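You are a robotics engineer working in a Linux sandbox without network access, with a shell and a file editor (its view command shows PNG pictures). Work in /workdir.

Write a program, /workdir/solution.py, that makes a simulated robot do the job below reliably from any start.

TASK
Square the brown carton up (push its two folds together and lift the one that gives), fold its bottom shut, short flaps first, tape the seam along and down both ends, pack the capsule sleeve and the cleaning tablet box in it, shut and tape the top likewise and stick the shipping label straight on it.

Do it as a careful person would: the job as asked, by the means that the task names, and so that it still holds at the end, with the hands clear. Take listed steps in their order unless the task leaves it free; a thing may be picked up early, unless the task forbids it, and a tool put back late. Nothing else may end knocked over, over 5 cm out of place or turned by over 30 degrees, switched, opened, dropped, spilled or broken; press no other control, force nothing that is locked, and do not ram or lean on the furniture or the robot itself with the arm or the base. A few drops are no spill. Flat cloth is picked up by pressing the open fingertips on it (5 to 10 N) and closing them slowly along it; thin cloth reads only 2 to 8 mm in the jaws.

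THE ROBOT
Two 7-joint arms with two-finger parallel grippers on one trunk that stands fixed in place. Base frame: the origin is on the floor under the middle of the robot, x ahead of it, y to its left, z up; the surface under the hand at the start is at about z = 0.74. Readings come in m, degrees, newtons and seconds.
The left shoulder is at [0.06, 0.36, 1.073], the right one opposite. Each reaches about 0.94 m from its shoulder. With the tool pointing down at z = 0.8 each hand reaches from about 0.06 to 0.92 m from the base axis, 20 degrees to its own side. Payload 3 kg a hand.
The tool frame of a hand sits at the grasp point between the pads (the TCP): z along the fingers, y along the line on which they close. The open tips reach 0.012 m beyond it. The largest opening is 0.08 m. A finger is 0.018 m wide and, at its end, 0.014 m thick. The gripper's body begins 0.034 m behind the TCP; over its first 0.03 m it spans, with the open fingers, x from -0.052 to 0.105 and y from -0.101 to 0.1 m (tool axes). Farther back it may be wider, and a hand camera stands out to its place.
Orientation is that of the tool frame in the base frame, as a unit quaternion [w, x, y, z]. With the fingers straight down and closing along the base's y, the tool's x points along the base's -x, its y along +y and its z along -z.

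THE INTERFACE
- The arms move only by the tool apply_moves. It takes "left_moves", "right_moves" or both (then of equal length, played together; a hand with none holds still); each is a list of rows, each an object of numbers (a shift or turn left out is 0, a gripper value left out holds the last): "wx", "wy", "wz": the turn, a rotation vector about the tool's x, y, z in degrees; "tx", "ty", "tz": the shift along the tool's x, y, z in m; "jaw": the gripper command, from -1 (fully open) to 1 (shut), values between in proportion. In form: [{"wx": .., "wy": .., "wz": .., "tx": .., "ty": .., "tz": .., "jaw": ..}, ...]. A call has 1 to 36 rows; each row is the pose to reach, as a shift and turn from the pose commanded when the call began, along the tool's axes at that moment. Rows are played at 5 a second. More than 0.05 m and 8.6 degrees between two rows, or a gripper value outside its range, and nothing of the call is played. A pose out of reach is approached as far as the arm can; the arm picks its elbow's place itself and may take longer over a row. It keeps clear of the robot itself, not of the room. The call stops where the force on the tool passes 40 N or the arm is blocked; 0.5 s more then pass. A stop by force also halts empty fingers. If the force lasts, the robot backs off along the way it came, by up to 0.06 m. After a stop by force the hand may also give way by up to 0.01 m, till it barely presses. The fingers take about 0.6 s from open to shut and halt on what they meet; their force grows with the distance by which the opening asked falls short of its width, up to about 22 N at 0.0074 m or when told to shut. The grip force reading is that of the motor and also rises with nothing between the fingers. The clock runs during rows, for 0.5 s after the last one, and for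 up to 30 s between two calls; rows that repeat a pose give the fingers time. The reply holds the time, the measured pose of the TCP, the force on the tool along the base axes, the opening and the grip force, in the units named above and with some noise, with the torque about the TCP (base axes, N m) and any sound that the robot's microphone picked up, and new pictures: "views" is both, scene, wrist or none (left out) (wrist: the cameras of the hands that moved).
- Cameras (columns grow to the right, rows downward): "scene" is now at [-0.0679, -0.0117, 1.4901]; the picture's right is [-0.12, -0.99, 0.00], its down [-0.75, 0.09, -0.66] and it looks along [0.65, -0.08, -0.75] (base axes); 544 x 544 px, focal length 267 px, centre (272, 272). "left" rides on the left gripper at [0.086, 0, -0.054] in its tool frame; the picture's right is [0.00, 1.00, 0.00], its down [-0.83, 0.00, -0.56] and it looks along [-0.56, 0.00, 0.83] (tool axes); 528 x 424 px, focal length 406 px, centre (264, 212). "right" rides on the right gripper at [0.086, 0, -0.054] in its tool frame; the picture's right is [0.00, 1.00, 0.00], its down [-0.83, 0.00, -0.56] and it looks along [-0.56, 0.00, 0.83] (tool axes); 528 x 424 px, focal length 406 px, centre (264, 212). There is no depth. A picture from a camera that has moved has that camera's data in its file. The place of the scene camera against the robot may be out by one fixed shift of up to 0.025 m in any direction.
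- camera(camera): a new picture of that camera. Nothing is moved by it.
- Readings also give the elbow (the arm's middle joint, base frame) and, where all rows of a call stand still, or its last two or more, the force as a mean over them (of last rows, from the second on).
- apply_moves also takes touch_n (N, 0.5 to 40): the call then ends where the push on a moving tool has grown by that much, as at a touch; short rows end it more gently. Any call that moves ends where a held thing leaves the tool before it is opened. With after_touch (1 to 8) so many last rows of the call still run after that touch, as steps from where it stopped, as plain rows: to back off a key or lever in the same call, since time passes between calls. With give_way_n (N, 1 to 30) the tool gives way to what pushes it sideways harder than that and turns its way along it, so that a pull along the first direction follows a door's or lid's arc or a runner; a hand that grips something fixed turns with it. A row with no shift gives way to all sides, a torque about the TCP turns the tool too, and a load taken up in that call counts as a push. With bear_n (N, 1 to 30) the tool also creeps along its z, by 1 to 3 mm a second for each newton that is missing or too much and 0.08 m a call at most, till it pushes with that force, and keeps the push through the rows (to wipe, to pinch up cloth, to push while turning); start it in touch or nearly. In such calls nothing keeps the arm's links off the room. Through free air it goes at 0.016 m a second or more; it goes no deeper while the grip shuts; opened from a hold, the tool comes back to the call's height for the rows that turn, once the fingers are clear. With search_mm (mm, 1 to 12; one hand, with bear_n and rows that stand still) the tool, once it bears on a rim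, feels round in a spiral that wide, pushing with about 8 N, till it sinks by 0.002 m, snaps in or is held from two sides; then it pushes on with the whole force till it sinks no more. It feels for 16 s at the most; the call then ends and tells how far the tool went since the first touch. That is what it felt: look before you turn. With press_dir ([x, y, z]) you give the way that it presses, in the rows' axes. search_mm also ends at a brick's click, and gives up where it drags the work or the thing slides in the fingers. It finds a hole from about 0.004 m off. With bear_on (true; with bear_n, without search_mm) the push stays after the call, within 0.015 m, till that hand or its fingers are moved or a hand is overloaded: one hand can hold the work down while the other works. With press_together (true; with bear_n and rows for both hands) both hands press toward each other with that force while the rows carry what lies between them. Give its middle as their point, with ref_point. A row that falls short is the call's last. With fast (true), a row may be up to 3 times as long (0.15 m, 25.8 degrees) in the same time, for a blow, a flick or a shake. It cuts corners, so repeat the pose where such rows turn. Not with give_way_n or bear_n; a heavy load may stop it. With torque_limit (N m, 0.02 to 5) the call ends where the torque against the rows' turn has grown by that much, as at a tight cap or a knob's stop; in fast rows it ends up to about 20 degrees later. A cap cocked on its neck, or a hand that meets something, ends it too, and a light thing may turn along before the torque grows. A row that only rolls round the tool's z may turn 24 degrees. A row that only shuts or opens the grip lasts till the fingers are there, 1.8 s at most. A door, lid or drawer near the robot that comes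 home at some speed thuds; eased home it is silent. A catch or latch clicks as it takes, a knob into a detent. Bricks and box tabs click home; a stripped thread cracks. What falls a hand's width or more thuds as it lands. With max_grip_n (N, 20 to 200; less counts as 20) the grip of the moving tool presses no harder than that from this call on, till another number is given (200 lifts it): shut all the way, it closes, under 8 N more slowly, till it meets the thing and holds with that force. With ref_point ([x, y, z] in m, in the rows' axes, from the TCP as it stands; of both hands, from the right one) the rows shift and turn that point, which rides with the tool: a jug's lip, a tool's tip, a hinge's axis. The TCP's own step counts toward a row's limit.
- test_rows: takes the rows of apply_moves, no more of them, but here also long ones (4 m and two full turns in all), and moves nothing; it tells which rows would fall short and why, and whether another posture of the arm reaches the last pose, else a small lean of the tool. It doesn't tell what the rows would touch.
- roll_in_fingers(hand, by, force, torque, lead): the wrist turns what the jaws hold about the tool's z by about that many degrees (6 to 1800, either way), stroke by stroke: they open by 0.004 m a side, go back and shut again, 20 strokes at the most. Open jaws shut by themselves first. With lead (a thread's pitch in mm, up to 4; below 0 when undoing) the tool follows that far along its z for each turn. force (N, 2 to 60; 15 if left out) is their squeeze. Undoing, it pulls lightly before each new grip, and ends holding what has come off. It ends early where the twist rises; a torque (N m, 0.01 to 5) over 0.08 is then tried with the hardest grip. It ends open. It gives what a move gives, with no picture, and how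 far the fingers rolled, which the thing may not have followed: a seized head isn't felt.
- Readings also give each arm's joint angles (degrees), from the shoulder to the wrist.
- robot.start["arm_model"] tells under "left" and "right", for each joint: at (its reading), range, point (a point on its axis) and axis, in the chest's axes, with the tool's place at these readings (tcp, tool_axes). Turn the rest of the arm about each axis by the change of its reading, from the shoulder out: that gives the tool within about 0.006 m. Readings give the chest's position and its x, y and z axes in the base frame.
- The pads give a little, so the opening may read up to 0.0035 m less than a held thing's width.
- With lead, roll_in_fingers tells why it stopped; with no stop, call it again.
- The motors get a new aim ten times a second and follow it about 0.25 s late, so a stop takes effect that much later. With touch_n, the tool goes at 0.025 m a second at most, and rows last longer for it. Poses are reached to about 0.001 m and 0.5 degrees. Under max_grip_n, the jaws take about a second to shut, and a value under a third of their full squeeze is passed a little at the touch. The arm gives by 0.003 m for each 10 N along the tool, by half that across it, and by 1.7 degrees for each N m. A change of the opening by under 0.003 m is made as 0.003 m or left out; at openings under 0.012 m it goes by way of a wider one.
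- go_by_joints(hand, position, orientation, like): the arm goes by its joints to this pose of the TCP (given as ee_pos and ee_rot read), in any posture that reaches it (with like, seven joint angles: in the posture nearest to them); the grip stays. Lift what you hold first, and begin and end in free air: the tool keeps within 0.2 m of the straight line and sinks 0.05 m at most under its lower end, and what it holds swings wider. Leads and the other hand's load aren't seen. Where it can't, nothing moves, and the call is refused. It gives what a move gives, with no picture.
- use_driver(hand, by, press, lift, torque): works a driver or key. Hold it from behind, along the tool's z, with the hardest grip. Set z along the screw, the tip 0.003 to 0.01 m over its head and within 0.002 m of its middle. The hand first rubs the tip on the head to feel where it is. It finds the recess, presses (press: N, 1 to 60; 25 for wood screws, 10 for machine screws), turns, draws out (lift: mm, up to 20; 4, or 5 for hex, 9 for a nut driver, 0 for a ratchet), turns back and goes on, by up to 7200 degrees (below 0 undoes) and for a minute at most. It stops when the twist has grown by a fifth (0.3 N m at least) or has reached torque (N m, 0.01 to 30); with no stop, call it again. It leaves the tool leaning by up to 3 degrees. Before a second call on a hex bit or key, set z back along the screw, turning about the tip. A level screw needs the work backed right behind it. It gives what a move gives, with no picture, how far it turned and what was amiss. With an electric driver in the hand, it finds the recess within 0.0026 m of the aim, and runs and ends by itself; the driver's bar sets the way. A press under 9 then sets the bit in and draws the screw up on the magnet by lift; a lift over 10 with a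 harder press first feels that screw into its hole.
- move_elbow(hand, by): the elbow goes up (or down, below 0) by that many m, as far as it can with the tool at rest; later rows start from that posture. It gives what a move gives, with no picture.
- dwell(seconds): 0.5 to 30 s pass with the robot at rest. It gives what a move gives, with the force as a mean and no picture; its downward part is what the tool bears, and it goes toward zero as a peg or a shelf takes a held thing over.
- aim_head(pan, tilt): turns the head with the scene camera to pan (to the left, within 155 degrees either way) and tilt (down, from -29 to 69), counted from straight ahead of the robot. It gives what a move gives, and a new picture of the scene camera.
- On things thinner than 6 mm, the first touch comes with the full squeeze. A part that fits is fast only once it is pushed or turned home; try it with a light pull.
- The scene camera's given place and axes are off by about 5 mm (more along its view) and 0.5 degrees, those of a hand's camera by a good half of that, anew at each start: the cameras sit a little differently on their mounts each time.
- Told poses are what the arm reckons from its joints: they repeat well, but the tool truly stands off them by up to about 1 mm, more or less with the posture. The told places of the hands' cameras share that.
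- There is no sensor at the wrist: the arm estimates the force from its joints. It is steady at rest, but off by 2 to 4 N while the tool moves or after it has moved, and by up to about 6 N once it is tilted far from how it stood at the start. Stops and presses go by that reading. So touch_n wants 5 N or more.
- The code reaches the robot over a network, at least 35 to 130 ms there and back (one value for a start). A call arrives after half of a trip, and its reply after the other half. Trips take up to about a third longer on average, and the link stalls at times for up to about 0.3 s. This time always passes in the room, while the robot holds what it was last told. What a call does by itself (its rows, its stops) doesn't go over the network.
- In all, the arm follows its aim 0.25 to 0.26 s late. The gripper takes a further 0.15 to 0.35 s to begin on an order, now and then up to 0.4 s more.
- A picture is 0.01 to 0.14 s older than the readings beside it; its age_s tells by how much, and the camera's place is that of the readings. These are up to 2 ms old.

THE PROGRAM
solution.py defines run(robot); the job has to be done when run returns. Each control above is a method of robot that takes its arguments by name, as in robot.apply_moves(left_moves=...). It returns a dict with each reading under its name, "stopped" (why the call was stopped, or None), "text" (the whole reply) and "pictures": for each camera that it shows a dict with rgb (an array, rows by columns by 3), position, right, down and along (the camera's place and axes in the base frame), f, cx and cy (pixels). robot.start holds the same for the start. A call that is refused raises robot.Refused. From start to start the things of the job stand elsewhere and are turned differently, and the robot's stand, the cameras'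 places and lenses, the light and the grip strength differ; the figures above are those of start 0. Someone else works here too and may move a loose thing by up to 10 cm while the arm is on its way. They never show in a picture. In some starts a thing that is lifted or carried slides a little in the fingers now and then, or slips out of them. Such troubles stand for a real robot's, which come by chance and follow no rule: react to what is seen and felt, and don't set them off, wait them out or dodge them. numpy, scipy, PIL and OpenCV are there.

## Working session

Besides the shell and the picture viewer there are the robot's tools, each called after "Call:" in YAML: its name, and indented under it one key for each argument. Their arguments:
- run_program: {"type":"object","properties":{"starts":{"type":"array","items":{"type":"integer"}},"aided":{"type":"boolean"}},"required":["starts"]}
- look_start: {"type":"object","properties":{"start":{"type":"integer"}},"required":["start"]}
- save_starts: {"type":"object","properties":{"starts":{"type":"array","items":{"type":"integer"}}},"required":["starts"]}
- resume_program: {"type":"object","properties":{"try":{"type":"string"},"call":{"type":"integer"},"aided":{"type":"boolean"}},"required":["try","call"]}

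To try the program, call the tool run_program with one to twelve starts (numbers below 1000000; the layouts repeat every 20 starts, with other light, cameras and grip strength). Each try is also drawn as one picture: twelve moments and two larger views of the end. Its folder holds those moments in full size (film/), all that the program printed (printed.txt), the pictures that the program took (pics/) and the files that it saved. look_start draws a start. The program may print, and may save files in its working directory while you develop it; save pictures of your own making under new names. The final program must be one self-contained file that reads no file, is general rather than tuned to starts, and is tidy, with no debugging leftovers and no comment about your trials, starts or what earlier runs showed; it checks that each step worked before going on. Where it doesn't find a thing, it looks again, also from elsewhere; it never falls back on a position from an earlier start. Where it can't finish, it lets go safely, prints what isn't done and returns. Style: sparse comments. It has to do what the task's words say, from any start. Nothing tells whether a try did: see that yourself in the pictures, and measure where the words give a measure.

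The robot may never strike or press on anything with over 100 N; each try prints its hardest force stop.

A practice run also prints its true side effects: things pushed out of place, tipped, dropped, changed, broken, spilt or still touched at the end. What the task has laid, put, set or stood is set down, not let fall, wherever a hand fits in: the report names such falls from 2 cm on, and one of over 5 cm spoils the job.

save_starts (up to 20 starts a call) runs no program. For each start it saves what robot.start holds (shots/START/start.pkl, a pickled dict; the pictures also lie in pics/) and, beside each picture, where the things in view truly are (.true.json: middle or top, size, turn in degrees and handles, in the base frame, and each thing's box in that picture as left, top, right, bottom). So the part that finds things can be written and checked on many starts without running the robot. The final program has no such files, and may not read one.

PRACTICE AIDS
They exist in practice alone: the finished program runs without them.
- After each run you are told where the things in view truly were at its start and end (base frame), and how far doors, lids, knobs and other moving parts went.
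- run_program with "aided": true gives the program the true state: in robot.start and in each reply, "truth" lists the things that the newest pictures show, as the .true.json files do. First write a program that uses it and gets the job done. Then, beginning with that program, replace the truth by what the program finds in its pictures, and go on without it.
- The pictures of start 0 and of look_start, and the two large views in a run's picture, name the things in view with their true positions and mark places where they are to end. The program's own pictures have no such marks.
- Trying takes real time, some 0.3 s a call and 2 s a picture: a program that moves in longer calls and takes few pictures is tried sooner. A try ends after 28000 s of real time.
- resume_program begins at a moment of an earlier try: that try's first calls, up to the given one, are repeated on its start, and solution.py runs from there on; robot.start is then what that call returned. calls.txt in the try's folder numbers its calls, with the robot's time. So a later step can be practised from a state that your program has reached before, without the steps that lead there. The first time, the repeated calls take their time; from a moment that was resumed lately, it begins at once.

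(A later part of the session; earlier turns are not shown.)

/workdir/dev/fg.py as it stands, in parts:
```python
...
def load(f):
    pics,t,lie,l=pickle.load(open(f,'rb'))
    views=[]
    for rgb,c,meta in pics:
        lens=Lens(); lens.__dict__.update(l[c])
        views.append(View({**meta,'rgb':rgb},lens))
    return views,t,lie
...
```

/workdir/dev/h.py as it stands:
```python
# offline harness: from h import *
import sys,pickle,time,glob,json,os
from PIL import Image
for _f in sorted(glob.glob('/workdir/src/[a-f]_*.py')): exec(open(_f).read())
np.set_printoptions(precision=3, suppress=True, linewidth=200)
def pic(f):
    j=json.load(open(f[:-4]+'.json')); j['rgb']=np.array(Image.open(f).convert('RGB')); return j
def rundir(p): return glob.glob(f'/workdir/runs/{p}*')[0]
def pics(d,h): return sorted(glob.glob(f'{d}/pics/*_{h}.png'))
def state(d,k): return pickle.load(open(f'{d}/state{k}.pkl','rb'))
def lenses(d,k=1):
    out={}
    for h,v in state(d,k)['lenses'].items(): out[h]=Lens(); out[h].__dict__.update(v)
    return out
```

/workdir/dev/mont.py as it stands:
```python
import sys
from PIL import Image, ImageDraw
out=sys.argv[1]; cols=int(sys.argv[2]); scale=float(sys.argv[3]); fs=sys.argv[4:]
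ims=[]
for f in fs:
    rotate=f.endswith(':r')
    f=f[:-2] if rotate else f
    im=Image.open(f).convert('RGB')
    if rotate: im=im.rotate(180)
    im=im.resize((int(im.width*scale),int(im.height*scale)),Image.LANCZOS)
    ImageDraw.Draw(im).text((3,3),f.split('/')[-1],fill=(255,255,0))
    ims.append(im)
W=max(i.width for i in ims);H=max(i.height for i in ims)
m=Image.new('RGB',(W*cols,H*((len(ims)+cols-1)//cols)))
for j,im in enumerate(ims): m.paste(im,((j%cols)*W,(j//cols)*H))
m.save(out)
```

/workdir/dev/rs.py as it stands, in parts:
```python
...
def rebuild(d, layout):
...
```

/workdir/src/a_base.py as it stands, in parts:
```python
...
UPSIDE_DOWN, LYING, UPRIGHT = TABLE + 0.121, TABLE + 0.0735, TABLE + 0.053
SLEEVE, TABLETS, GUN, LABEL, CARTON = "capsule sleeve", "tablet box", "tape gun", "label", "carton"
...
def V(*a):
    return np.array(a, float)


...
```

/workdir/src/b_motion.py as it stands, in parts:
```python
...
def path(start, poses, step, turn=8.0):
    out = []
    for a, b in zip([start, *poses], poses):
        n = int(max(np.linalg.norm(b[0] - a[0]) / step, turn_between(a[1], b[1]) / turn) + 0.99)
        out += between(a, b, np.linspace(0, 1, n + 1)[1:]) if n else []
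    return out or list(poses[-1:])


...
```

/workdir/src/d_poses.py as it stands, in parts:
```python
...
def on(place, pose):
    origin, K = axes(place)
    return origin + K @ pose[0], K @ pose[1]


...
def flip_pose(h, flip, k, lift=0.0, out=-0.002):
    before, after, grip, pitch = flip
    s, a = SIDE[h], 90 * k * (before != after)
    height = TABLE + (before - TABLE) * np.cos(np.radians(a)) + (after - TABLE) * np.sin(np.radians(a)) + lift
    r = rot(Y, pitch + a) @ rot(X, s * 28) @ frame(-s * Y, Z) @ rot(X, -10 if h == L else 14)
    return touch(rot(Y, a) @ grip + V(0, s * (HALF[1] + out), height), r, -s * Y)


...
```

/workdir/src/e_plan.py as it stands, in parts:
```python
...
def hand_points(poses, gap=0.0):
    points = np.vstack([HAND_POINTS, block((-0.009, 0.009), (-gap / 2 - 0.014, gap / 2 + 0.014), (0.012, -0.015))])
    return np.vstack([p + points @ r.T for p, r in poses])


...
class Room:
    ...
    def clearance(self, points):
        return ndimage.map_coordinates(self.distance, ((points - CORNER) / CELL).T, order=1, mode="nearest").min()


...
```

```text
truly, at the end (base frame, m): brown carton middle [0.492, -0.073, 0.792], turned -89.0 degrees; shipping label middle [0.449, -0.07, 0.845], turned 1.0 degrees; long dark post middle [0.615, 0.405, 0.832], turned -90.0 degrees; red tape gun middle [0.512, -0.426, 0.769], turned 10.0 degrees; long dark post middle [0.615, 0.455, 0.832], turned -90.0 degrees; folded orange t-shirt middle [0.522, -0.635, 0.791], turned -90.0 degrees; pale shelf middle [0.42, 0.52, 0.745], turned -90.0 degrees; folded orange t-shirt middle [0.522, -0.64, 0.771], turned -89.0 degrees; short pale post middle [0.615, 0.505, 0.818], turned -90.0 degrees; folded orange t-shirt middle [0.521, -0.633, 0.75], turned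 -91.0 degrees; brown carton right top flap middle [0.421, -0.141, 0.839], turned to 90.0 degrees (shut 90.0, open 0.0); brown carton right wall middle [0.422, -0.176, 0.792], turned to 89.8 degrees (shut 90.0, open 0.0); short pale post middle [0.615, 0.555, 0.818], turned -90.0 degrees; label feeder middle [0.621, 0.21, 0.777], turned -90.0 degrees; post rack middle [0.615, 0.48, 0.758], turned -90.0 degrees; brown carton left wall middle [0.419, 0.027, 0.792], turned to 89.8 degrees (shut 90.0, open 0.0)
truly, parts that move: brown carton back top flap turns from 90 (shut) to 0 (open) degrees: 0 at the start, -111.9 to 90.3 on the way, 90.3 at the end; brown carton back wall turns from 90 (shut) to 0 (open) degrees: 178 at the start, 47.8 to 178 on the way, 90.2 at the end; brown carton back bottom flap turns from 90 (shut) to 0 (open) degrees: 0 at the start, 0 to 90.3 on the way, 90 at the end; brown carton left top flap turns from 90 (shut) to 0 (open) degrees: 0 at the start, 0 to 135.9 on the way, 90 at the end; brown carton front top flap turns from 90 (shut) to 0 (open) degrees: 0 at the start, -111.5 to 90.3 on the way, 90.3 at the end; brown carton left wall turns from 90 (shut) to 0 (open) degrees: 2 at the start, 2 to 132.2 on the way, 89.8 at the end; brown carton left bottom flap turns from 90 (shut) to 0 (open) degrees: 0 at the start, 0 to 147.9 on the way, 89.7 at the end; brown carton right wall turns from 90 (shut) to 0 (open) degrees: 2 at the start, 2 to 89.9 on the way, 89.8 at the end
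The job is done.

start 5015: the program ran to its end; ended at 962 s after 378 calls; force stops 0; side effects: capsule sleeve was let fall 2 cm into its place; cleaning tablet box was let fall 3 cm into its place; picture: runs/150_start5015/film.png
truly, at the start (base frame, m): capsule sleeve middle [0.592, -0.025, 0.76], turned -98.0 degrees; brown carton inside top [0.351, -0.081, 0.813], turned -100.0 degrees; cleaning tablet box middle [0.608, -0.246, 0.757], turned 132.0 degrees; shipping label middle [0.494, 0.165, 0.815], turned -65.0 degrees; brown carton back top flap middle [0.456, -0.242, 0.751], turned to 0.0 degrees (shut 90.0, open 0.0); red tape gun middle [0.436, -0.408, 0.769], turned 2.0 degrees; label feeder middle [0.518, 0.176, 0.777], turned -65.0 degrees; brown carton back wall middle [0.37, -0.227, 0.751], turned to 178.0 degrees (shut 90.0, open 0.0); long dark post middle [0.565, 0.405, 0.832], turned -90.0 degrees; brown carton back bottom flap middle [0.285, -0.212, 0.751], turned to 0.0 degrees (shut 90.0, open 0.0); long dark post middle [0.565, 0.455, 0.832], turned -90.0 degrees; brown carton front top flap middle [0.48, -0.104, 0.742], turned to 0.0 degrees (shut 90.0, open 0.0); brown carton left top flap middle [0.481, -0.073, 0.748], turned to 0.0 degrees (shut 90.0, open 0.0); brown carton left wall middle [0.4, -0.059, 0.748], turned to 2.0 degrees (shut 90.0, open 0.0); brass thumb nut middle [0.485, 0.41, 0.75], turned -90.0 degrees; brown carton front bottom flap middle [0.309, -0.074, 0.742], turned to 0.0 degrees (shut 90.0, open 0.0)
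truly, at the end (base frame, m): brown carton middle [0.501, -0.135, 0.792], turned -88.0 degrees; shipping label middle [0.459, -0.136, 0.845], turned 3.0 degrees; long dark post middle [0.565, 0.405, 0.832], turned -90.0 degrees; red tape gun middle [0.437, -0.407, 0.769], turned 2.0 degrees; long dark post middle [0.565, 0.455, 0.832], turned -90.0 degrees; folded orange t-shirt middle [0.472, -0.635, 0.791], turned -90.0 degrees; brass thumb nut middle [0.485, 0.41, 0.75], turned -90.0 degrees; brown carton right top flap middle [0.431, -0.204, 0.839], turned to 90.0 degrees (shut 90.0, open 0.0); short pale post middle [0.565, 0.505, 0.818], turned -90.0 degrees; brass thumb nut middle [0.485, 0.465, 0.75], turned -90.0 degrees; brown carton right wall middle [0.432, -0.24, 0.792], turned to 89.8 degrees (shut 90.0, open 0.0); folded orange t-shirt middle [0.472, -0.64, 0.771], turned -89.0 degrees; pale shelf middle [0.37, 0.52, 0.745], turned -90.0 degrees; label feeder middle [0.518, 0.176, 0.777], turned -66.0 degrees; folded orange t-shirt middle [0.471, -0.633, 0.75], turned -91.0 degrees; short pale post middle [0.565, 0.555, 0.818], turned -90.0 degrees
truly, parts that move: brown carton back top flap turns from 90 (shut) to 0 (open) degrees: 0 at the start, -112.1 to 90.4 on the way, 90.3 at the end; brown carton back wall turns from 90 (shut) to 0 (open) degrees: 178 at the start, 47.5 to 178 on the way, 90.2 at the end; brown carton back bottom flap turns from 90 (shut) to 0 (open) degrees: 0 at the start, 0 to 90.4 on the way, 90 at the end; brown carton front top flap turns from 90 (shut) to 0 (open) degrees: 0 at the start, -111.5 to 90.3 on the way, 90.3 at the end; brown carton left top flap turns from 90 (shut) to 0 (open) degrees: 0 at the start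, 0 to 135.9 on the way, 90 at the end; brown carton left wall turns from 90 (shut) to 0 (open) degrees: 2 at the start, 2 to 132.5 on the way, 89.8 at the end; brown carton front bottom flap turns from 90 (shut) to 0 (open) degrees: 0 at the start, 0 to 90.4 on the way, 90 at the end; brown carton right wall turns from 90 (shut) to 0 (open) degrees: 2 at the start, 2 to 89.9 on the way, 89.8 at the end
The job is done.

start 5016: the program ran to its end; ended at 878 s after 345 calls; force stops 0; side effects: capsule sleeve was let fall 2 cm into its place; cleaning tablet box was let fall 2 cm into its place; picture: runs/150_start5016/film.png
truly, at the start (base frame, m): brown carton middle [0.503, 0.011, 0.742], turned -110.0 degrees; capsule sleeve middle [0.713, 0.102, 0.76], turned 95.0 degrees; brown carton inside top [0.461, 0.026, 0.813], turned -110.0 degrees; cleaning tablet box middle [0.661, -0.162, 0.757], turned -107.0 degrees; shipping label middle [0.593, 0.273, 0.815], turned -94.0 degrees; label feeder middle [0.619, 0.272, 0.777], turned -94.0 degrees; brown carton back top flap middle [0.536, -0.15, 0.751], turned to 0.0 degrees (shut 90.0, open 0.0); brown carton back wall middle [0.455, -0.121, 0.751], turned to 178.0 degrees (shut 90.0, open 0.0); long dark post middle [0.665, 0.455, 0.832], turned -90.0 degrees; red tape gun middle [0.551, -0.324, 0.769], turned -9.0 degrees; brown carton back bottom flap middle [0.374, -0.092, 0.751], turned to 0.0 degrees (shut 90.0, open 0.0); brown carton left bottom flap middle [0.435, 0.067, 0.748], turned to 0.0 degrees (shut 90.0, open 0.0); brown carton front top flap middle [0.584, -0.019, 0.742], turned to 0.0 degrees (shut 90.0, open 0.0); long dark post middle [0.665, 0.505, 0.832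], turned -90.0 degrees; brass thumb nut middle [0.585, 0.46, 0.75], turned -90.0 degrees; brown carton left top flap middle [0.59, 0.011, 0.748], turned to 0.0 degrees (shut 90.0, open 0.0)
truly, at the end (base frame, m): brown carton middle [0.492, -0.068, 0.792], turned -96.0 degrees; shipping label middle [0.451, -0.062, 0.845], turned -6.0 degrees; folded orange t-shirt middle [0.571, -0.585, 0.791], turned -90.0 degrees; folded orange t-shirt middle [0.572, -0.59, 0.771], turned -89.0 degrees; long dark post middle [0.665, 0.455, 0.832], turned -90.0 degrees; red tape gun middle [0.556, -0.321, 0.769], turned -9.0 degrees; label feeder middle [0.619, 0.272, 0.777], turned -94.0 degrees; folded orange t-shirt middle [0.57, -0.583, 0.75], turned -91.0 degrees; brass thumb nut middle [0.585, 0.46, 0.75], turned -90.0 degrees; pale shelf middle [0.47, 0.57, 0.745], turned -90.0 degrees; brown carton right top flap middle [0.414, -0.126, 0.839], turned to 90.0 degrees (shut 90.0, open 0.0); brown carton right wall middle [0.41, -0.162, 0.792], turned to 89.8 degrees (shut 90.0, open 0.0); brass thumb nut middle [0.585, 0.515, 0.75], turned -90.0 degrees; brown carton left wall middle [0.43, 0.041, 0.792], turned to 89.8 degrees (shut 90.0, open 0.0); brown carton left top flap middle [0.427, 0.005, 0.839], turned to 90.0 degrees (shut 90.0, open 0.0); short pale post middle [0.665, 0.555, 0.818], turned -90.0 degrees
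truly, parts that move: brown carton back top flap turns from 90 (shut) to 0 (open) degrees: 0 at the start, -112 to 90.3 on the way, 90.2 at the end; brown carton back wall turns from 90 (shut) to 0 (open) degrees: 178 at the start, 48 to 178 on the way, 90.2 at the end; brown carton back bottom flap turns from 90 (shut) to 0 (open) degrees: 0 at the start, 0 to 90.4 on the way, 90 at the end; brown carton left bottom flap turns from 90 (shut) to 0 (open) degrees: 0 at the start, -0.1 to 151.1 on the way, 89.7 at the end; brown carton front top flap turns from 90 (shut) to 0 (open) degrees: 0 at the start, -110.9 to 90.3 on the way, 90.3 at the end; brown carton left top flap turns from 90 (shut) to 0 (open) degrees: 0 at the start, -0.1 to 135.7 on the way, 90 at the end; brown carton left wall turns from 90 (shut) to 0 (open) degrees: 2 at the start, 2 to 132 on the way, 89.8 at the end; brown carton front bottom flap turns from 90 (shut) to 0 (open) degrees: 0 at the start, 0 to 90.3 on the way, 90 at the end
The job is done.

start 5017: the program ran to its end; ended at 974 s after 396 calls; force stops 0; side effects: capsule sleeve was let fall 2 cm into its place; cleaning tablet box was let fall 2 cm into its place; picture: runs/150_start5017/film.png
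truly, at the start (base frame, m): capsule sleeve middle [0.513, 0.145, 0.76], turned -5.0 degrees; brown carton inside top [0.38, -0.058, 0.813], turned -89.0 degrees; cleaning tablet box middle [0.626, -0.129, 0.757], turned -57.0 degrees; shipping label middle [0.696, 0.254, 0.815], turned -62.0 degrees; long dark post middle [0.615, 0.455, 0.832], turned -90.0 degrees; label feeder middle [0.719, 0.266, 0.777], turned -62.0 degrees; brown carton back top flap middle [0.514, -0.195, 0.751], turned to 0.0 degrees (shut 90.0, open 0.0); red tape gun middle [0.583, -0.387, 0.769], turned -3.0 degrees; long dark post middle [0.615, 0.505, 0.832], turned -90.0 degrees; brown carton back wall middle [0.428, -0.197, 0.751], turned to 178.0 degrees (shut 90.0, open 0.0); brass thumb nut middle [0.535, 0.46, 0.75], turned -90.0 degrees; brown carton front top flap middle [0.511, -0.055, 0.742], turned to 0.0 degrees (shut 90.0, open 0.0); leaflet middle [0.807, -0.064, 0.873], turned -95.0 degrees; short pale post middle [0.615, 0.555, 0.818], turned -90.0 degrees; brown carton left top flap middle [0.506, -0.025, 0.748], turned to 0.0 degrees (shut 90.0, open 0.0); brass thumb nut middle [0.535, 0.515, 0.75], turned -90.0 degrees
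truly, at the end (base frame, m): brown carton middle [0.51, -0.117, 0.792], turned -89.0 degrees; shipping label middle [0.469, -0.128, 0.845], turned -179.0 degrees; folded orange t-shirt middle [0.521, -0.585, 0.791], turned -90.0 degrees; long dark post middle [0.615, 0.455, 0.832], turned -90.0 degrees; folded orange t-shirt middle [0.522, -0.59, 0.771], turned -89.0 degrees; long dark post middle [0.615, 0.505, 0.832], turned -90.0 degrees; brown carton right top flap middle [0.439, -0.184, 0.839], turned to 90.0 degrees (shut 90.0, open 0.0); brass thumb nut middle [0.535, 0.46, 0.75], turned -90.0 degrees; folded orange t-shirt middle [0.52, -0.583, 0.75], turned -91.0 degrees; brown carton right wall middle [0.439, -0.219, 0.792], turned to 89.8 degrees (shut 90.0, open 0.0); red tape gun middle [0.585, -0.384, 0.769], turned -3.0 degrees; brass thumb nut middle [0.535, 0.515, 0.75], turned -90.0 degrees; pale shelf middle [0.42, 0.57, 0.745], turned -90.0 degrees; short pale post middle [0.615, 0.555, 0.818], turned -90.0 degrees; brown carton back top flap middle [0.402, -0.118, 0.843], turned to 90.3 degrees (shut 90.0, open 0.0); brown carton front top flap middle [0.474, -0.117, 0.843], turned to 90.3 degrees (shut 90.0, open 0.0)
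truly, parts that move: brown carton back top flap turns from 90 (shut) to 0 (open) degrees: 0 at the start, -111.6 to 90.3 on the way, 90.3 at the end; brown carton back wall turns from 90 (shut) to 0 (open) degrees: 178 at the start, 47.9 to 178 on the way, 90.2 at the end; brown carton front top flap turns from 90 (shut) to 0 (open) degrees: 0 at the start, -111.5 to 90.3 on the way, 90.3 at the end; brown carton left top flap turns from 90 (shut) to 0 (open) degrees: 0 at the start, 0 to 135.6 on the way, 90 at the end; brown carton back bottom flap turns from 90 (shut) to 0 (open) degrees: 0 at the start, 0 to 90.4 on the way, 90 at the end; brown carton left bottom flap turns from 90 (shut) to 0 (open) degrees: 0 at the start, 0 to 151.1 on the way, 89.7 at the end; brown carton right wall turns from 90 (shut) to 0 (open) degrees: 2 at the start, 2 to 89.9 on the way, 89.8 at the end; brown carton left wall turns from 90 (shut) to 0 (open) degrees: 2 at the start, 2 to 132.1 on the way, 89.8 at the end
Trouble in the step 'tape the top': the tape gun seems to have been moved
The job is done.

start 5018: the program ran to its end; ended at 954 s after 373 calls; force stops 0; side effects: capsule sleeve was let fall 2 cm into its place; picture: runs/150_start5018/film.png
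truly, at the start (base frame, m): capsule sleeve middle [0.475, 0.128, 0.76], turned 164.0 degrees; brown carton inside top [0.435, -0.134, 0.813], turned -84.0 degrees; cleaning tablet box middle [0.711, -0.261, 0.757], turned 133.0 degrees; shipping label middle [0.664, 0.19, 0.815], turned -90.0 degrees; label feeder middle [0.69, 0.19, 0.777], turned -90.0 degrees; long dark post middle [0.665, 0.355, 0.832], turned -90.0 degrees; brown carton back wall middle [0.495, -0.268, 0.751], turned to 178.0 degrees (shut 90.0, open 0.0); brown carton back bottom flap middle [0.409, -0.277, 0.751], turned to 0.0 degrees (shut 90.0, open 0.0); long dark post middle [0.665, 0.405, 0.832], turned -90.0 degrees; brown carton back top flap middle [0.581, -0.259, 0.751], turned to 0.0 degrees (shut 90.0, open 0.0); brown carton front bottom flap middle [0.394, -0.138, 0.742], turned to 0.0 degrees (shut 90.0, open 0.0); brown carton left wall middle [0.477, -0.099, 0.748], turned to 2.0 degrees (shut 90.0, open 0.0); brown carton left bottom flap middle [0.395, -0.108, 0.748], turned to 0.0 degrees (shut 90.0, open 0.0); brown carton left top flap middle [0.558, -0.09, 0.748], turned to 0.0 degrees (shut 90.0, open 0.0); brown carton front top flap middle [0.566, -0.119, 0.742], turned to 0.0 degrees (shut 90.0, open 0.0); short pale post middle [0.665, 0.455, 0.818], turned -90.0 degrees
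truly, at the end (base frame, m): brown carton middle [0.503, -0.182, 0.792], turned -90.0 degrees; shipping label middle [0.462, -0.176, 0.845], turned 1.0 degrees; brown carton right top flap middle [0.432, -0.249, 0.839], turned to 90.0 degrees (shut 90.0, open 0.0); brown carton right wall middle [0.432, -0.285, 0.792], turned to 89.8 degrees (shut 90.0, open 0.0); pale shelf middle [0.47, 0.47, 0.745], turned -90.0 degrees; brown carton back top flap middle [0.395, -0.183, 0.843], turned to 90.3 degrees (shut 90.0, open 0.0); brown carton front top flap middle [0.467, -0.182, 0.843], turned to 90.3 degrees (shut 90.0, open 0.0); long dark post middle [0.665, 0.355, 0.832], turned -90.0 degrees; long dark post middle [0.665, 0.405, 0.832], turned -90.0 degrees; red tape gun middle [0.605, -0.473, 0.769], turned 0.0 degrees; brown carton back wall middle [0.359, -0.184, 0.792], turned to 90.2 degrees (shut 90.0, open 0.0); short pale post middle [0.665, 0.455, 0.818], turned -90.0 degrees; folded orange t-shirt middle [0.572, -0.685, 0.791], turned -90.0 degrees; small carafe middle [0.495, 0.615, 0.774], turned -90.0 degrees; brown carton left top flap middle [0.431, -0.117, 0.839], turned to 90.0 degrees (shut 90.0, open 0.0); folded orange t-shirt middle [0.572, -0.69, 0.771], turned -89.0 degrees
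truly, parts that move: brown carton back wall turns from 90 (shut) to 0 (open) degrees: 178 at the start, 47.2 to 178 on the way, 90.2 at the end; brown carton back bottom flap turns from 90 (shut) to 0 (open) degrees: 0 at the start, 0 to 90.4 on the way, 90 at the end; brown carton back top flap turns from 90 (shut) to 0 (open) degrees: 0 at the start, -111.4 to 90.3 on the way, 90.3 at the end; brown carton front bottom flap turns from 90 (shut) to 0 (open) degrees: 0 at the start, 0 to 90.4 on the way, 90 at the end; brown carton left wall turns from 90 (shut) to 0 (open) degrees: 2 at the start, 2 to 132.8 on the way, 89.8 at the end; brown carton left bottom flap turns from 90 (shut) to 0 (open) degrees: 0 at the start, 0 to 150.5 on the way, 89.7 at the end; brown carton left top flap turns from 90 (shut) to 0 (open) degrees: 0 at the start, -0.9 to 134.3 on the way, 90 at the end; brown carton front top flap turns from 90 (shut) to 0 (open) degrees: 0 at the start, -112.1 to 90.3 on the way, 90.3 at the end
The job is done.
```

```bash
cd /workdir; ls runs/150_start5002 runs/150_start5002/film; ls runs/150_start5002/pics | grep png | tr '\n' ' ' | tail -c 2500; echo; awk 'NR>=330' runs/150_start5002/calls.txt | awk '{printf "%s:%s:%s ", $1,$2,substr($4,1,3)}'
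```

```text
runs/150_start5002:
calls.txt
film
film.png
pics
printed.txt
solution.py

runs/150_start5002/film:
00_0s.png
01_41s.png
02_95s.png
03_140s.png
04_214s.png
05_352s.png
06_500s.png
07_776s.png
08_920s.png
09_1087s.png
10_1339s.png
11_1536s.png
000_left.png 000_right.png 000_scene.png 005_left.png 006_right.png 008_left.png 009_right.png 013_right.png 016_right.png 035_right.png 039_left.png 052_right.png 055_right.png 065_left.png 072_right.png 081_left.png 086_left.png 115_left.png 119_left.png 128_left.png 133_left.png 145_left.png 152_left.png 166_left.png 170_right.png 175_left.png 182_right.png 197_left.png 202_right.png 206_right.png 211_right.png 215_right.png 229_right.png 233_right.png 237_right.png 242_right.png 250_right.png 252_right.png 256_right.png 260_right.png 266_left.png 271_right.png 276_left.png 283_right.png 323_left.png 328_left.png 329_right.png 334_left.png 341_left.png 345_left.png 355_left.png 361_left.png 374_left.png 376_left.png 379_left.png 390_left.png 393_right.png 395_right.png 397_right.png 408_left.png 412_left.png 423_left.png 428_left.png 442_left.png 447_right.png 452_left.png 458_right.png 500_left.png 502_left.png 507_right.png 509_right.png 513_right.png 517_right.png 522_right.png 527_right.png 537_right.png 539_right.png 543_right.png 548_right.png 553_left.png 558_left.png 562_left.png 566_left.png 574_left.png 578_left.png 586_left.png 590_left.png 594_left.png 598_left.png 606_left.png 610_left.png 614_left.png 618_left.png 625_left.png 629_left.png 634_left.png 638_left.png 647_left.png 651_left.png 656_left.png 660_left.png 668_left.png 672_left.png 676_left.png 680_left.png 
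330:806.1:app 331:806.1:cam 332:809.5:app 333:811.9:app 334:813.7:app 335:817.9:app 336:820.6:app 337:823.2:app 338:826.0:app 339:827.8:app 340:831.6:app 341:831.7:cam 342:835.5:app 343:838.3:app 344:838.4:cam 345:840.7:app 346:840.7:cam 347:845.6:app 348:845.6:cam 349:849.0:app 350:851.2:app 351:853.0:app 352:860.2:app 353:863.0:app 354:865.6:app 355:868.3:app 356:871.9:app 357:875.5:app 358:875.6:cam 359:878.4:app 360:880.4:app 361:882.8:app 362:882.8:cam 363:884.3:app 364:885.6:app 365:893.4:app 366:894.2:app 367:919.7:dwe 368:923.3:app 369:925.1:app 370:927.3:app 371:929.9:app 372:930.0:cam 373:932.6:app 374:933.8:app 375:938.1:go_ 376:941.3:app 377:941.4:cam 378:942.8:app 379:944.2:app 380:952.0:app 381:954.7:app 382:975.3:dwe 383:978.5:app 384:980.1:app 385:981.3:app 386:982.8:app 387:987.3:go_ 388:988.5:app 389:991.1:app 390:991.2:cam 391:992.5:app 392:994.8:go_ 393:996.0:app 394:998.0:app 395:998.1:cam 396:1000.1:app 397:1001.3:app 398:1004.5:go_ 399:1007.2:app 400:1007.3:cam 401:1008.7:app 402:1011.1:app 403:1012.9:app 404:1014.8:app 405:1016.9:app 406:1016.9:cam 407:1019.5:app 408:1021.9:app 409:1024.7:app 410:1030.3:app 411:1034.2:app 412:1037.4:app 413:1038.6:app 414:1039.4:app 415:1040.1:app 416:1040.9:app 417:1041.7:app 418:1042.5:app 419:1043.2:app 420:1044.0:app 421:1044.8:app 422:1045.6:app 423:1046.3:app 424:1047.1:app 425:1050.3:app 426:1051.8:app 427:1053.4:app 428:1059.2:app 429:1061.2:app 430:1062.5:app 431:1067.7:app 432:1070.3:app 433:1074.1:app 434:1075.7:app 435:1077.9:app 436:1079.0:app 437:1080.5:app 438:1082.3:app 439:1083.5:app 440:1087.5:go_ 441:1088.7:app 442:1091.9:app 443:1093.1:app 444:1095.0:go_ 445:1097.4:app 446:1097.4:cam 447:1099.3:app 448:1099.4:cam 449:1100.7:app 450:1103.0:go_ 451:1104.1:app 452:1105.8:app 453:1105.8:cam 454:1109.1:app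 455:1109.1:cam 456:1110.5:app 457:1115.2:go_ 458:1116.4:app 459:1116.5:cam 460:1117.8:app 461:1124.8:go_ 462:1126.6:app 463:1126.7:cam 464:1132.6:app 465:1134.2:app 466:1141.8:go_ 467:1143.4:app 468:1143.5:cam 469:1144.8:app 470:1151.9:go_ 471:1153.3:app 472:1153.4:cam 473:1156.5:app 474:1160.6:go_ 475:1162.3:app 476:1165.5:app 477:1169.8:app 478:1177.5:app 479:1179.7:app 480:1181.1:app 481:1185.5:app 482:1185.6:cam 483:1188.9:app 484:1188.9:cam 485:1190.2:app 486:1195.0:go_ 487:1196.2:app 488:1196.3:cam 489:1197.6:app 490:1204.6:go_ 491:1206.5:app 492:1206.6:cam 493:1217.2:app 494:1218.5:app 495:1220.5:go_ 496:1222.6:app 497:1222.7:cam 498:1226.5:app 499:1227.7:app 500:1230.1:go_ 501:1232.2:app 502:1232.3:cam 503:1233.7:app 504:1238.3:app 505:1242.7:app 506:1242.8:cam 507:1246.3:app 508:1250.0:app 509:1252.0:app 510:1252.0:cam 511:1253.3:app 512:1256.5:app 513:1259.7:app 514:1263.3:app 515:1266.9:app 516:1270.1:app 517:1270.2:cam 518:1273.9:app 519:1277.6:app 520:1279.6:app 521:1279.6:cam 522:1281.1:app 523:1281.8:app 524:1284.9:app 525:1288.1:app 526:1291.7:app 527:1295.3:app 528:1298.5:app 529:1298.6:cam 530:1302.4:app 531:1306.0:app 532:1308.0:app 533:1308.1:cam 534:1309.4:app 535:1314.1:app 536:1318.5:app 537:1318.5:cam 538:1322.1:app 539:1325.8:app 540:1327.8:app 541:1327.8:cam 542:1329.2:app 543:1332.4:app 544:1335.6:app 545:1339.2:app 546:1342.8:app 547:1346.0:app 548:1346.2:cam 549:1349.9:app 550:1353.6:app 551:1355.5:app 552:1355.6:cam 553:1357.0:app 554:1361.7:app 555:1366.2:app 556:1366.2:cam 557:1369.8:app 558:1373.5:app 559:1375.4:app 560:1375.5:cam 561:1377.0:app 562:1377.6:app 563:1380.8:app 564:1385.4:app 565:1389.0:app 566:1392.3:app 567:1392.3:cam 568:1396.1:app 569:1399.8:app 570:1401.7:app 571:1402.0:cam 572:1403.7:app 573:1408.3:app 574:1412.7:app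 575:1412.8:cam 576:1416.4:app 577:1420.0:app 578:1422.0:app 579:1422.0:cam 580:1423.3:app 581:1426.5:app 582:1429.7:app 583:1433.3:app 584:1436.9:app 585:1438.2:app 586:1440.0:go_ 587:1442.2:app 588:1442.3:cam 589:1446.1:app 590:1449.7:app 591:1451.7:app 592:1451.8:cam 593:1453.2:app 594:1454.2:app 595:1458.8:app 596:1463.2:app 597:1463.2:cam 598:1466.8:app 599:1470.4:app 600:1472.4:app 601:1472.5:cam 602:1474.1:app 603:1477.3:app 604:1480.4:app 605:1484.0:app 606:1487.8:app 607:1491.0:app 608:1491.1:cam 609:1494.9:app 610:1498.6:app 611:1500.5:app 612:1500.6:cam 613:1502.0:app 614:1506.6:app 615:1511.0:app 616:1511.0:cam 617:1514.6:app 618:1518.2:app 619:1520.2:app 620:1520.3:cam 621:1521.7:app 622:1522.7:app 623:1525.9:app 624:1529.0:app 625:1532.7:app 626:1536.3:app 
```

View /workdir/runs/150_start5002/film.png

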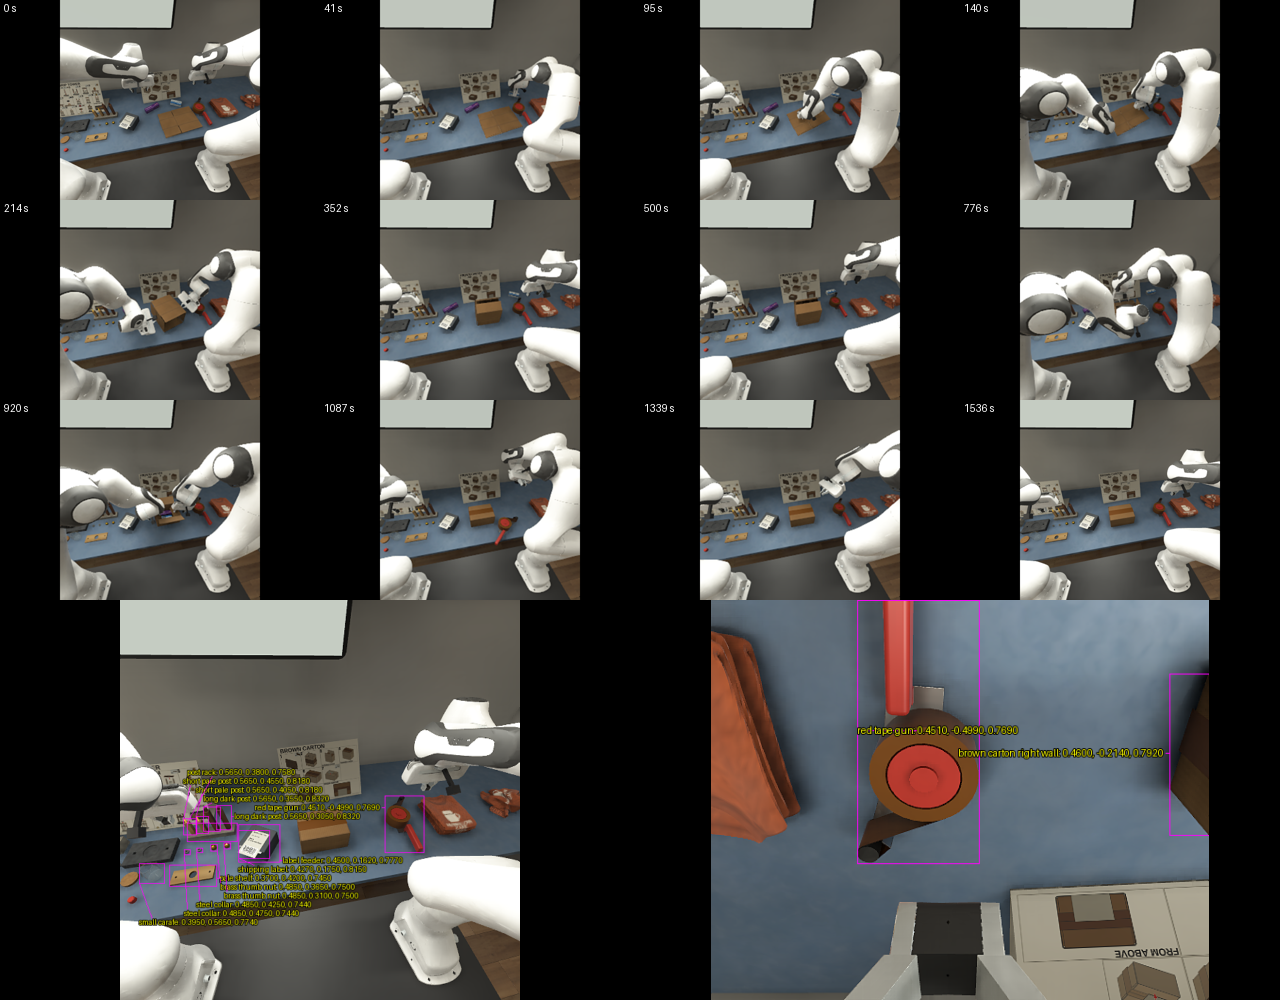

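```bash
cd /workdir; P=runs/150_start5002/pics; python dev/mont.py /tmp/m.png 3 0.8 $P/442_left.png $P/452_left.png $P/500_left.png $P/553_left.png $P/558_left.png $P/562_left.png; for n in 452 500 553 558 562; do python -c "
import json;d=json.load(open('$P/${n}_left.json'));print($n,[round(x,3) for x in d['position']],[round(x,2) for x in d['along']])"; done; cat dev/rs.py
```

```text
452 [0.384, -0.153, 0.999] [0.66, -0.58, -0.47]
500 [0.323, -0.112, 1.178] [0.34, -0.14, -0.93]
553 [0.325, -0.06, 1.177] [0.34, -0.14, -0.93]
558 [0.452, 0.058, 1.008] [-0.13, -0.46, -0.88]
562 [0.332, -0.061, 1.135] [0.33, -0.15, -0.93]
# rebuild a Job's survey from a FINAL run's pictures
import sys; sys.path.insert(0,'/workdir/dev')
from h import *
class B: pass
def rebuild(d, layout):
    start=pickle.load(open(f'/workdir/shots/{layout}/start.pkl','rb'))
    job=Job.__new__(Job); job.lenses={h:Lens() for h in HANDS}
    P={h:[pic(f) for f in pics(d,h)[1:3]] for h in HANDS}
    for h in HANDS: job.lenses[h].calibrate(P[h],0.08)
    starts=sum((View(P[h][0],job.lenses[h]).table_starts() for h in HANDS),[]); job.edge=float(np.percentile(starts,25))
    views=[View(P[h][i],job.lenses[h],job.edge) for i in (0,1) for h in HANDS]
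    job.places={n:max((v.search(n,sh) for v in views),key=lambda r:r[0])[1] for n,sh in SHAPES.items()}
    job.clutter=clutter(views[:2],job.places)
    job.bot=B(); job.bot.arms={h:Arm(start['arm_model'][h],np.array(start['chest position'])) for h in HANDS}
    job.start=start
    return job
def P(d,n):
    f=glob.glob(f'{d}/pics/{n:03d}_*.png')[0]; return pic(f), f.split('_')[-1][:-4]
```

View /tmp/m.png

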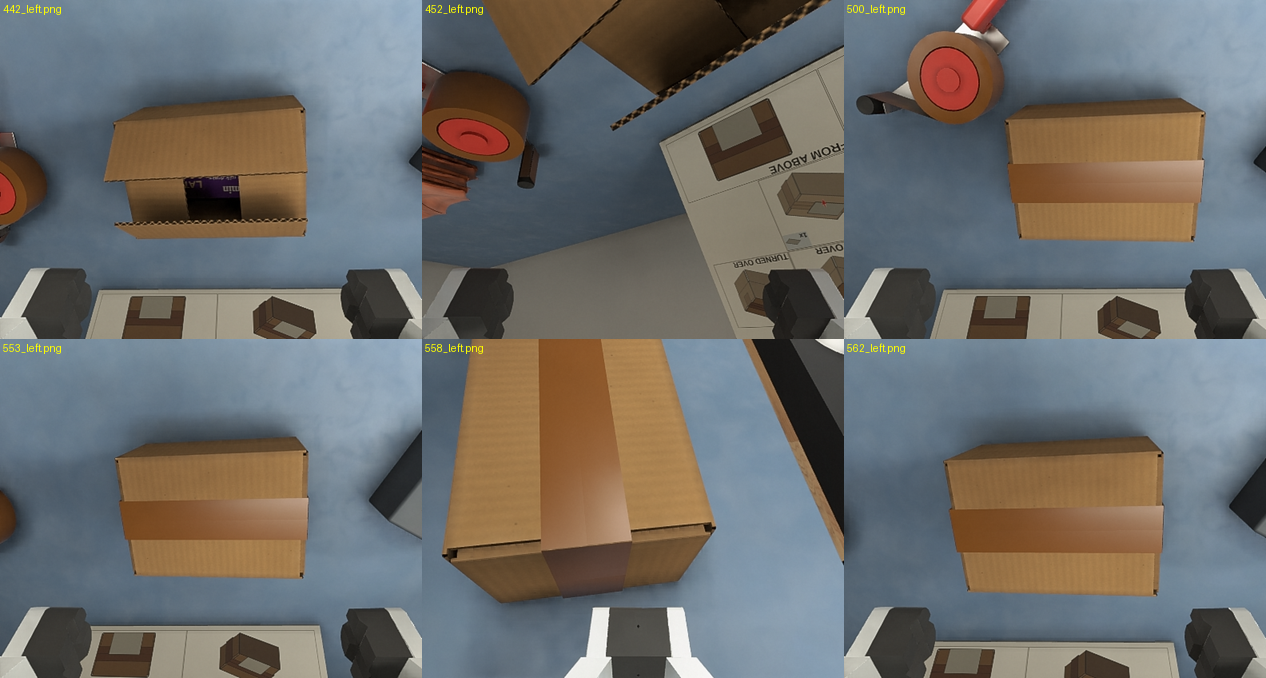

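```bash
cd /workdir; cat dev/h.py | head -30; cat > /tmp/c.py <<'E'
import sys; sys.path.insert(0,'/workdir/dev')
from rs import *
job=rebuild('/workdir/runs/150_start5002',2)
print({k:v.round(3) for k,v in job.places.items()})
job.places[GUN]=V(0.451,-0.499,-5)
room=job.room(LABEL)
for y in (-0.17,-0.15,-0.13,-0.111):
    for z in (UPRIGHT,UPSIDE_DOWN):
        print(y,round(z,3),[round(1000*room.clearance(hand_points([on(V(0.457,y,1),flip_pose(L,(z,z,0.035*Z,0),0,l,o))]))) for l,o in ((0.08,0.045),(0.04,0.03),(0,0.0185),(0,0))])
E
python /tmp/c.py; grep -n "def feeder_shape" -A8 src/c_vision.py; sed -n 1,60p src/z_dev.py
```

```text
# offline harness: from h import *
import sys,pickle,time,glob,json,os
from PIL import Image
for _f in sorted(glob.glob('/workdir/src/[a-f]_*.py')): exec(open(_f).read())
np.set_printoptions(precision=3, suppress=True, linewidth=200)
def pic(f):
    j=json.load(open(f[:-4]+'.json')); j['rgb']=np.array(Image.open(f).convert('RGB')); return j
def rundir(p): return glob.glob(f'/workdir/runs/{p}*')[0]
def pics(d,h): return sorted(glob.glob(f'{d}/pics/*_{h}.png'))
def state(d,k): return pickle.load(open(f'{d}/state{k}.pkl','rb'))
def lenses(d,k=1):
    out={}
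    for h,v in state(d,k)['lenses'].items(): out[h]=Lens(); out[h].__dict__.update(v)
    return out
{'carton': array([ 0.408, -0.269,  7.   ]), 'tape gun': array([ 0.362, -0.517, -0.25 ]), 'label': array([  0.425,   0.175, -30.   ]), 'capsule sleeve': array([  0.588,  -0.046, -64.25 ]), 'tablet box': array([ 0.608, -0.3  , 62.   ])}
-0.17 0.793 [74, 47, 21, 39]
-0.17 0.861 [140, 105, 77, 84]
-0.15 0.793 [70, 36, 5, 20]
-0.15 0.861 [138, 100, 66, 76]
-0.13 0.793 [69, 30, 3, 5]
-0.13 0.861 [137, 98, 59, 65]
-0.111 0.793 [69, 29, -10, 3]
-0.111 0.861 [137, 97, 57, 59]
54:def feeder_shape():
55-    return [block((-0.034, 0.086), (-0.059, 0.059), (TABLE, LABEL_Z - 0.001))] + label_shape()
56-
57-
58-def within(x, low, high, soft=0.05):
59-    return np.clip(0.5 + np.minimum(x - low, high - x) / (2 * soft), 0, 1)
60-
61-
62-def climb(score, start, stride, halvings):
import base64, pickle, sys, traceback, zlib
np.set_printoptions(precision=3, suppress=True, linewidth=200)
#STATE
LOG = open("log.txt", "w", buffering=1)
VERBOSE = FIRST > 0


def log(*a, loud=False):
    print(*a, file=LOG)
    if loud or VERBOSE:
        print(*a)


WATCH = {"capsule sleeve": "cap", "cleaning tablet box": "tab", "red tape gun": "gun", "label feeder": "feeder", "brown carton": "carton"}


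class Spy:
    def __init__(self, robot):
        self.r, self.start, self.Refused, self.n, self.T, self.t = robot, robot.start, robot.Refused, CALL0, {}, 0
        self.last, self.seen, self.inhand, self.shots = robot.start, {}, {}, []

    def watch(self, reply):
        for t in reply.get("truth", []):
            n = WATCH.get(t["name"])
            if n is None:
                continue
            c = V(*t["centre"])
            poses = {}
            for h in HANDS:
                w, x, y, z = self.last[h + "_ee_rot"]
                poses[h] = V(*self.last[h + "_ee_pos"]), Rotation.from_quat([x, y, z, w]).as_matrix()
            h = min(HANDS, key=lambda h: np.linalg.norm(poses[h][0] - c))
            d = np.linalg.norm(poses[h][0] - c)
            holder = [k for k, v in self.job.held.items() if v[0][:3] == n or v[0] == GUN and n == "gun"]
            if holder:
                rel = poses[holder[0]][1].T @ (c - poses[holder[0]][0])
                if n in self.inhand and np.linalg.norm(rel - self.inhand[n]) > 0.004:
                    log("  SLID", self.n, n, (1000 * self.inhand[n]).round(), (1000 * rel).round(), t["yaw"], t.get("tilt"), loud=np.linalg.norm(rel - self.inhand[n]) > 0.008 and not (n != 'gun' and poses[holder[0]][0][2] < 0.83 and self.t > 400))
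                    self.inhand[n] = rel
                self.inhand.setdefault(n, rel)
            else:
                if n in self.seen and n not in self.inhand and np.linalg.norm(c - self.seen[n][0]) > 0.015 and (n != "carton" or min(d, self.seen[n][1]) > 0.19):
                    log("  MOVED", n, "calls", self.seen[n][2], self.n, "t%.0f" % self.t, self.seen[n][0], c, "tcp %.2f>%.2f" % (self.seen[n][1], d), loud=n != "carton" or self.n - self.seen[n][2] < 3)
                self.inhand.pop(n, None)
            self.seen[n] = c, d, self.n

    def __getattr__(self, name):
        def call(**kw):
            before = self.last
            try:
                reply = getattr(self.r, name)(**kw)
            except self.Refused as e:
                log("  ! refused", name, kw.get("hand"), str(e)[:150], loud=name != "go_by_joints")
                raise
            self.n += 1
            self.t = reply.get("time_s", self.t)
            if "time_s" in reply:
                self.last = reply
            for line in reply["text"].split("\n"):
                if "short" in line or "leant" in line or ("heard" in line and "rip" not in line and "snap" not in line) or "stopped in" in line:
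```

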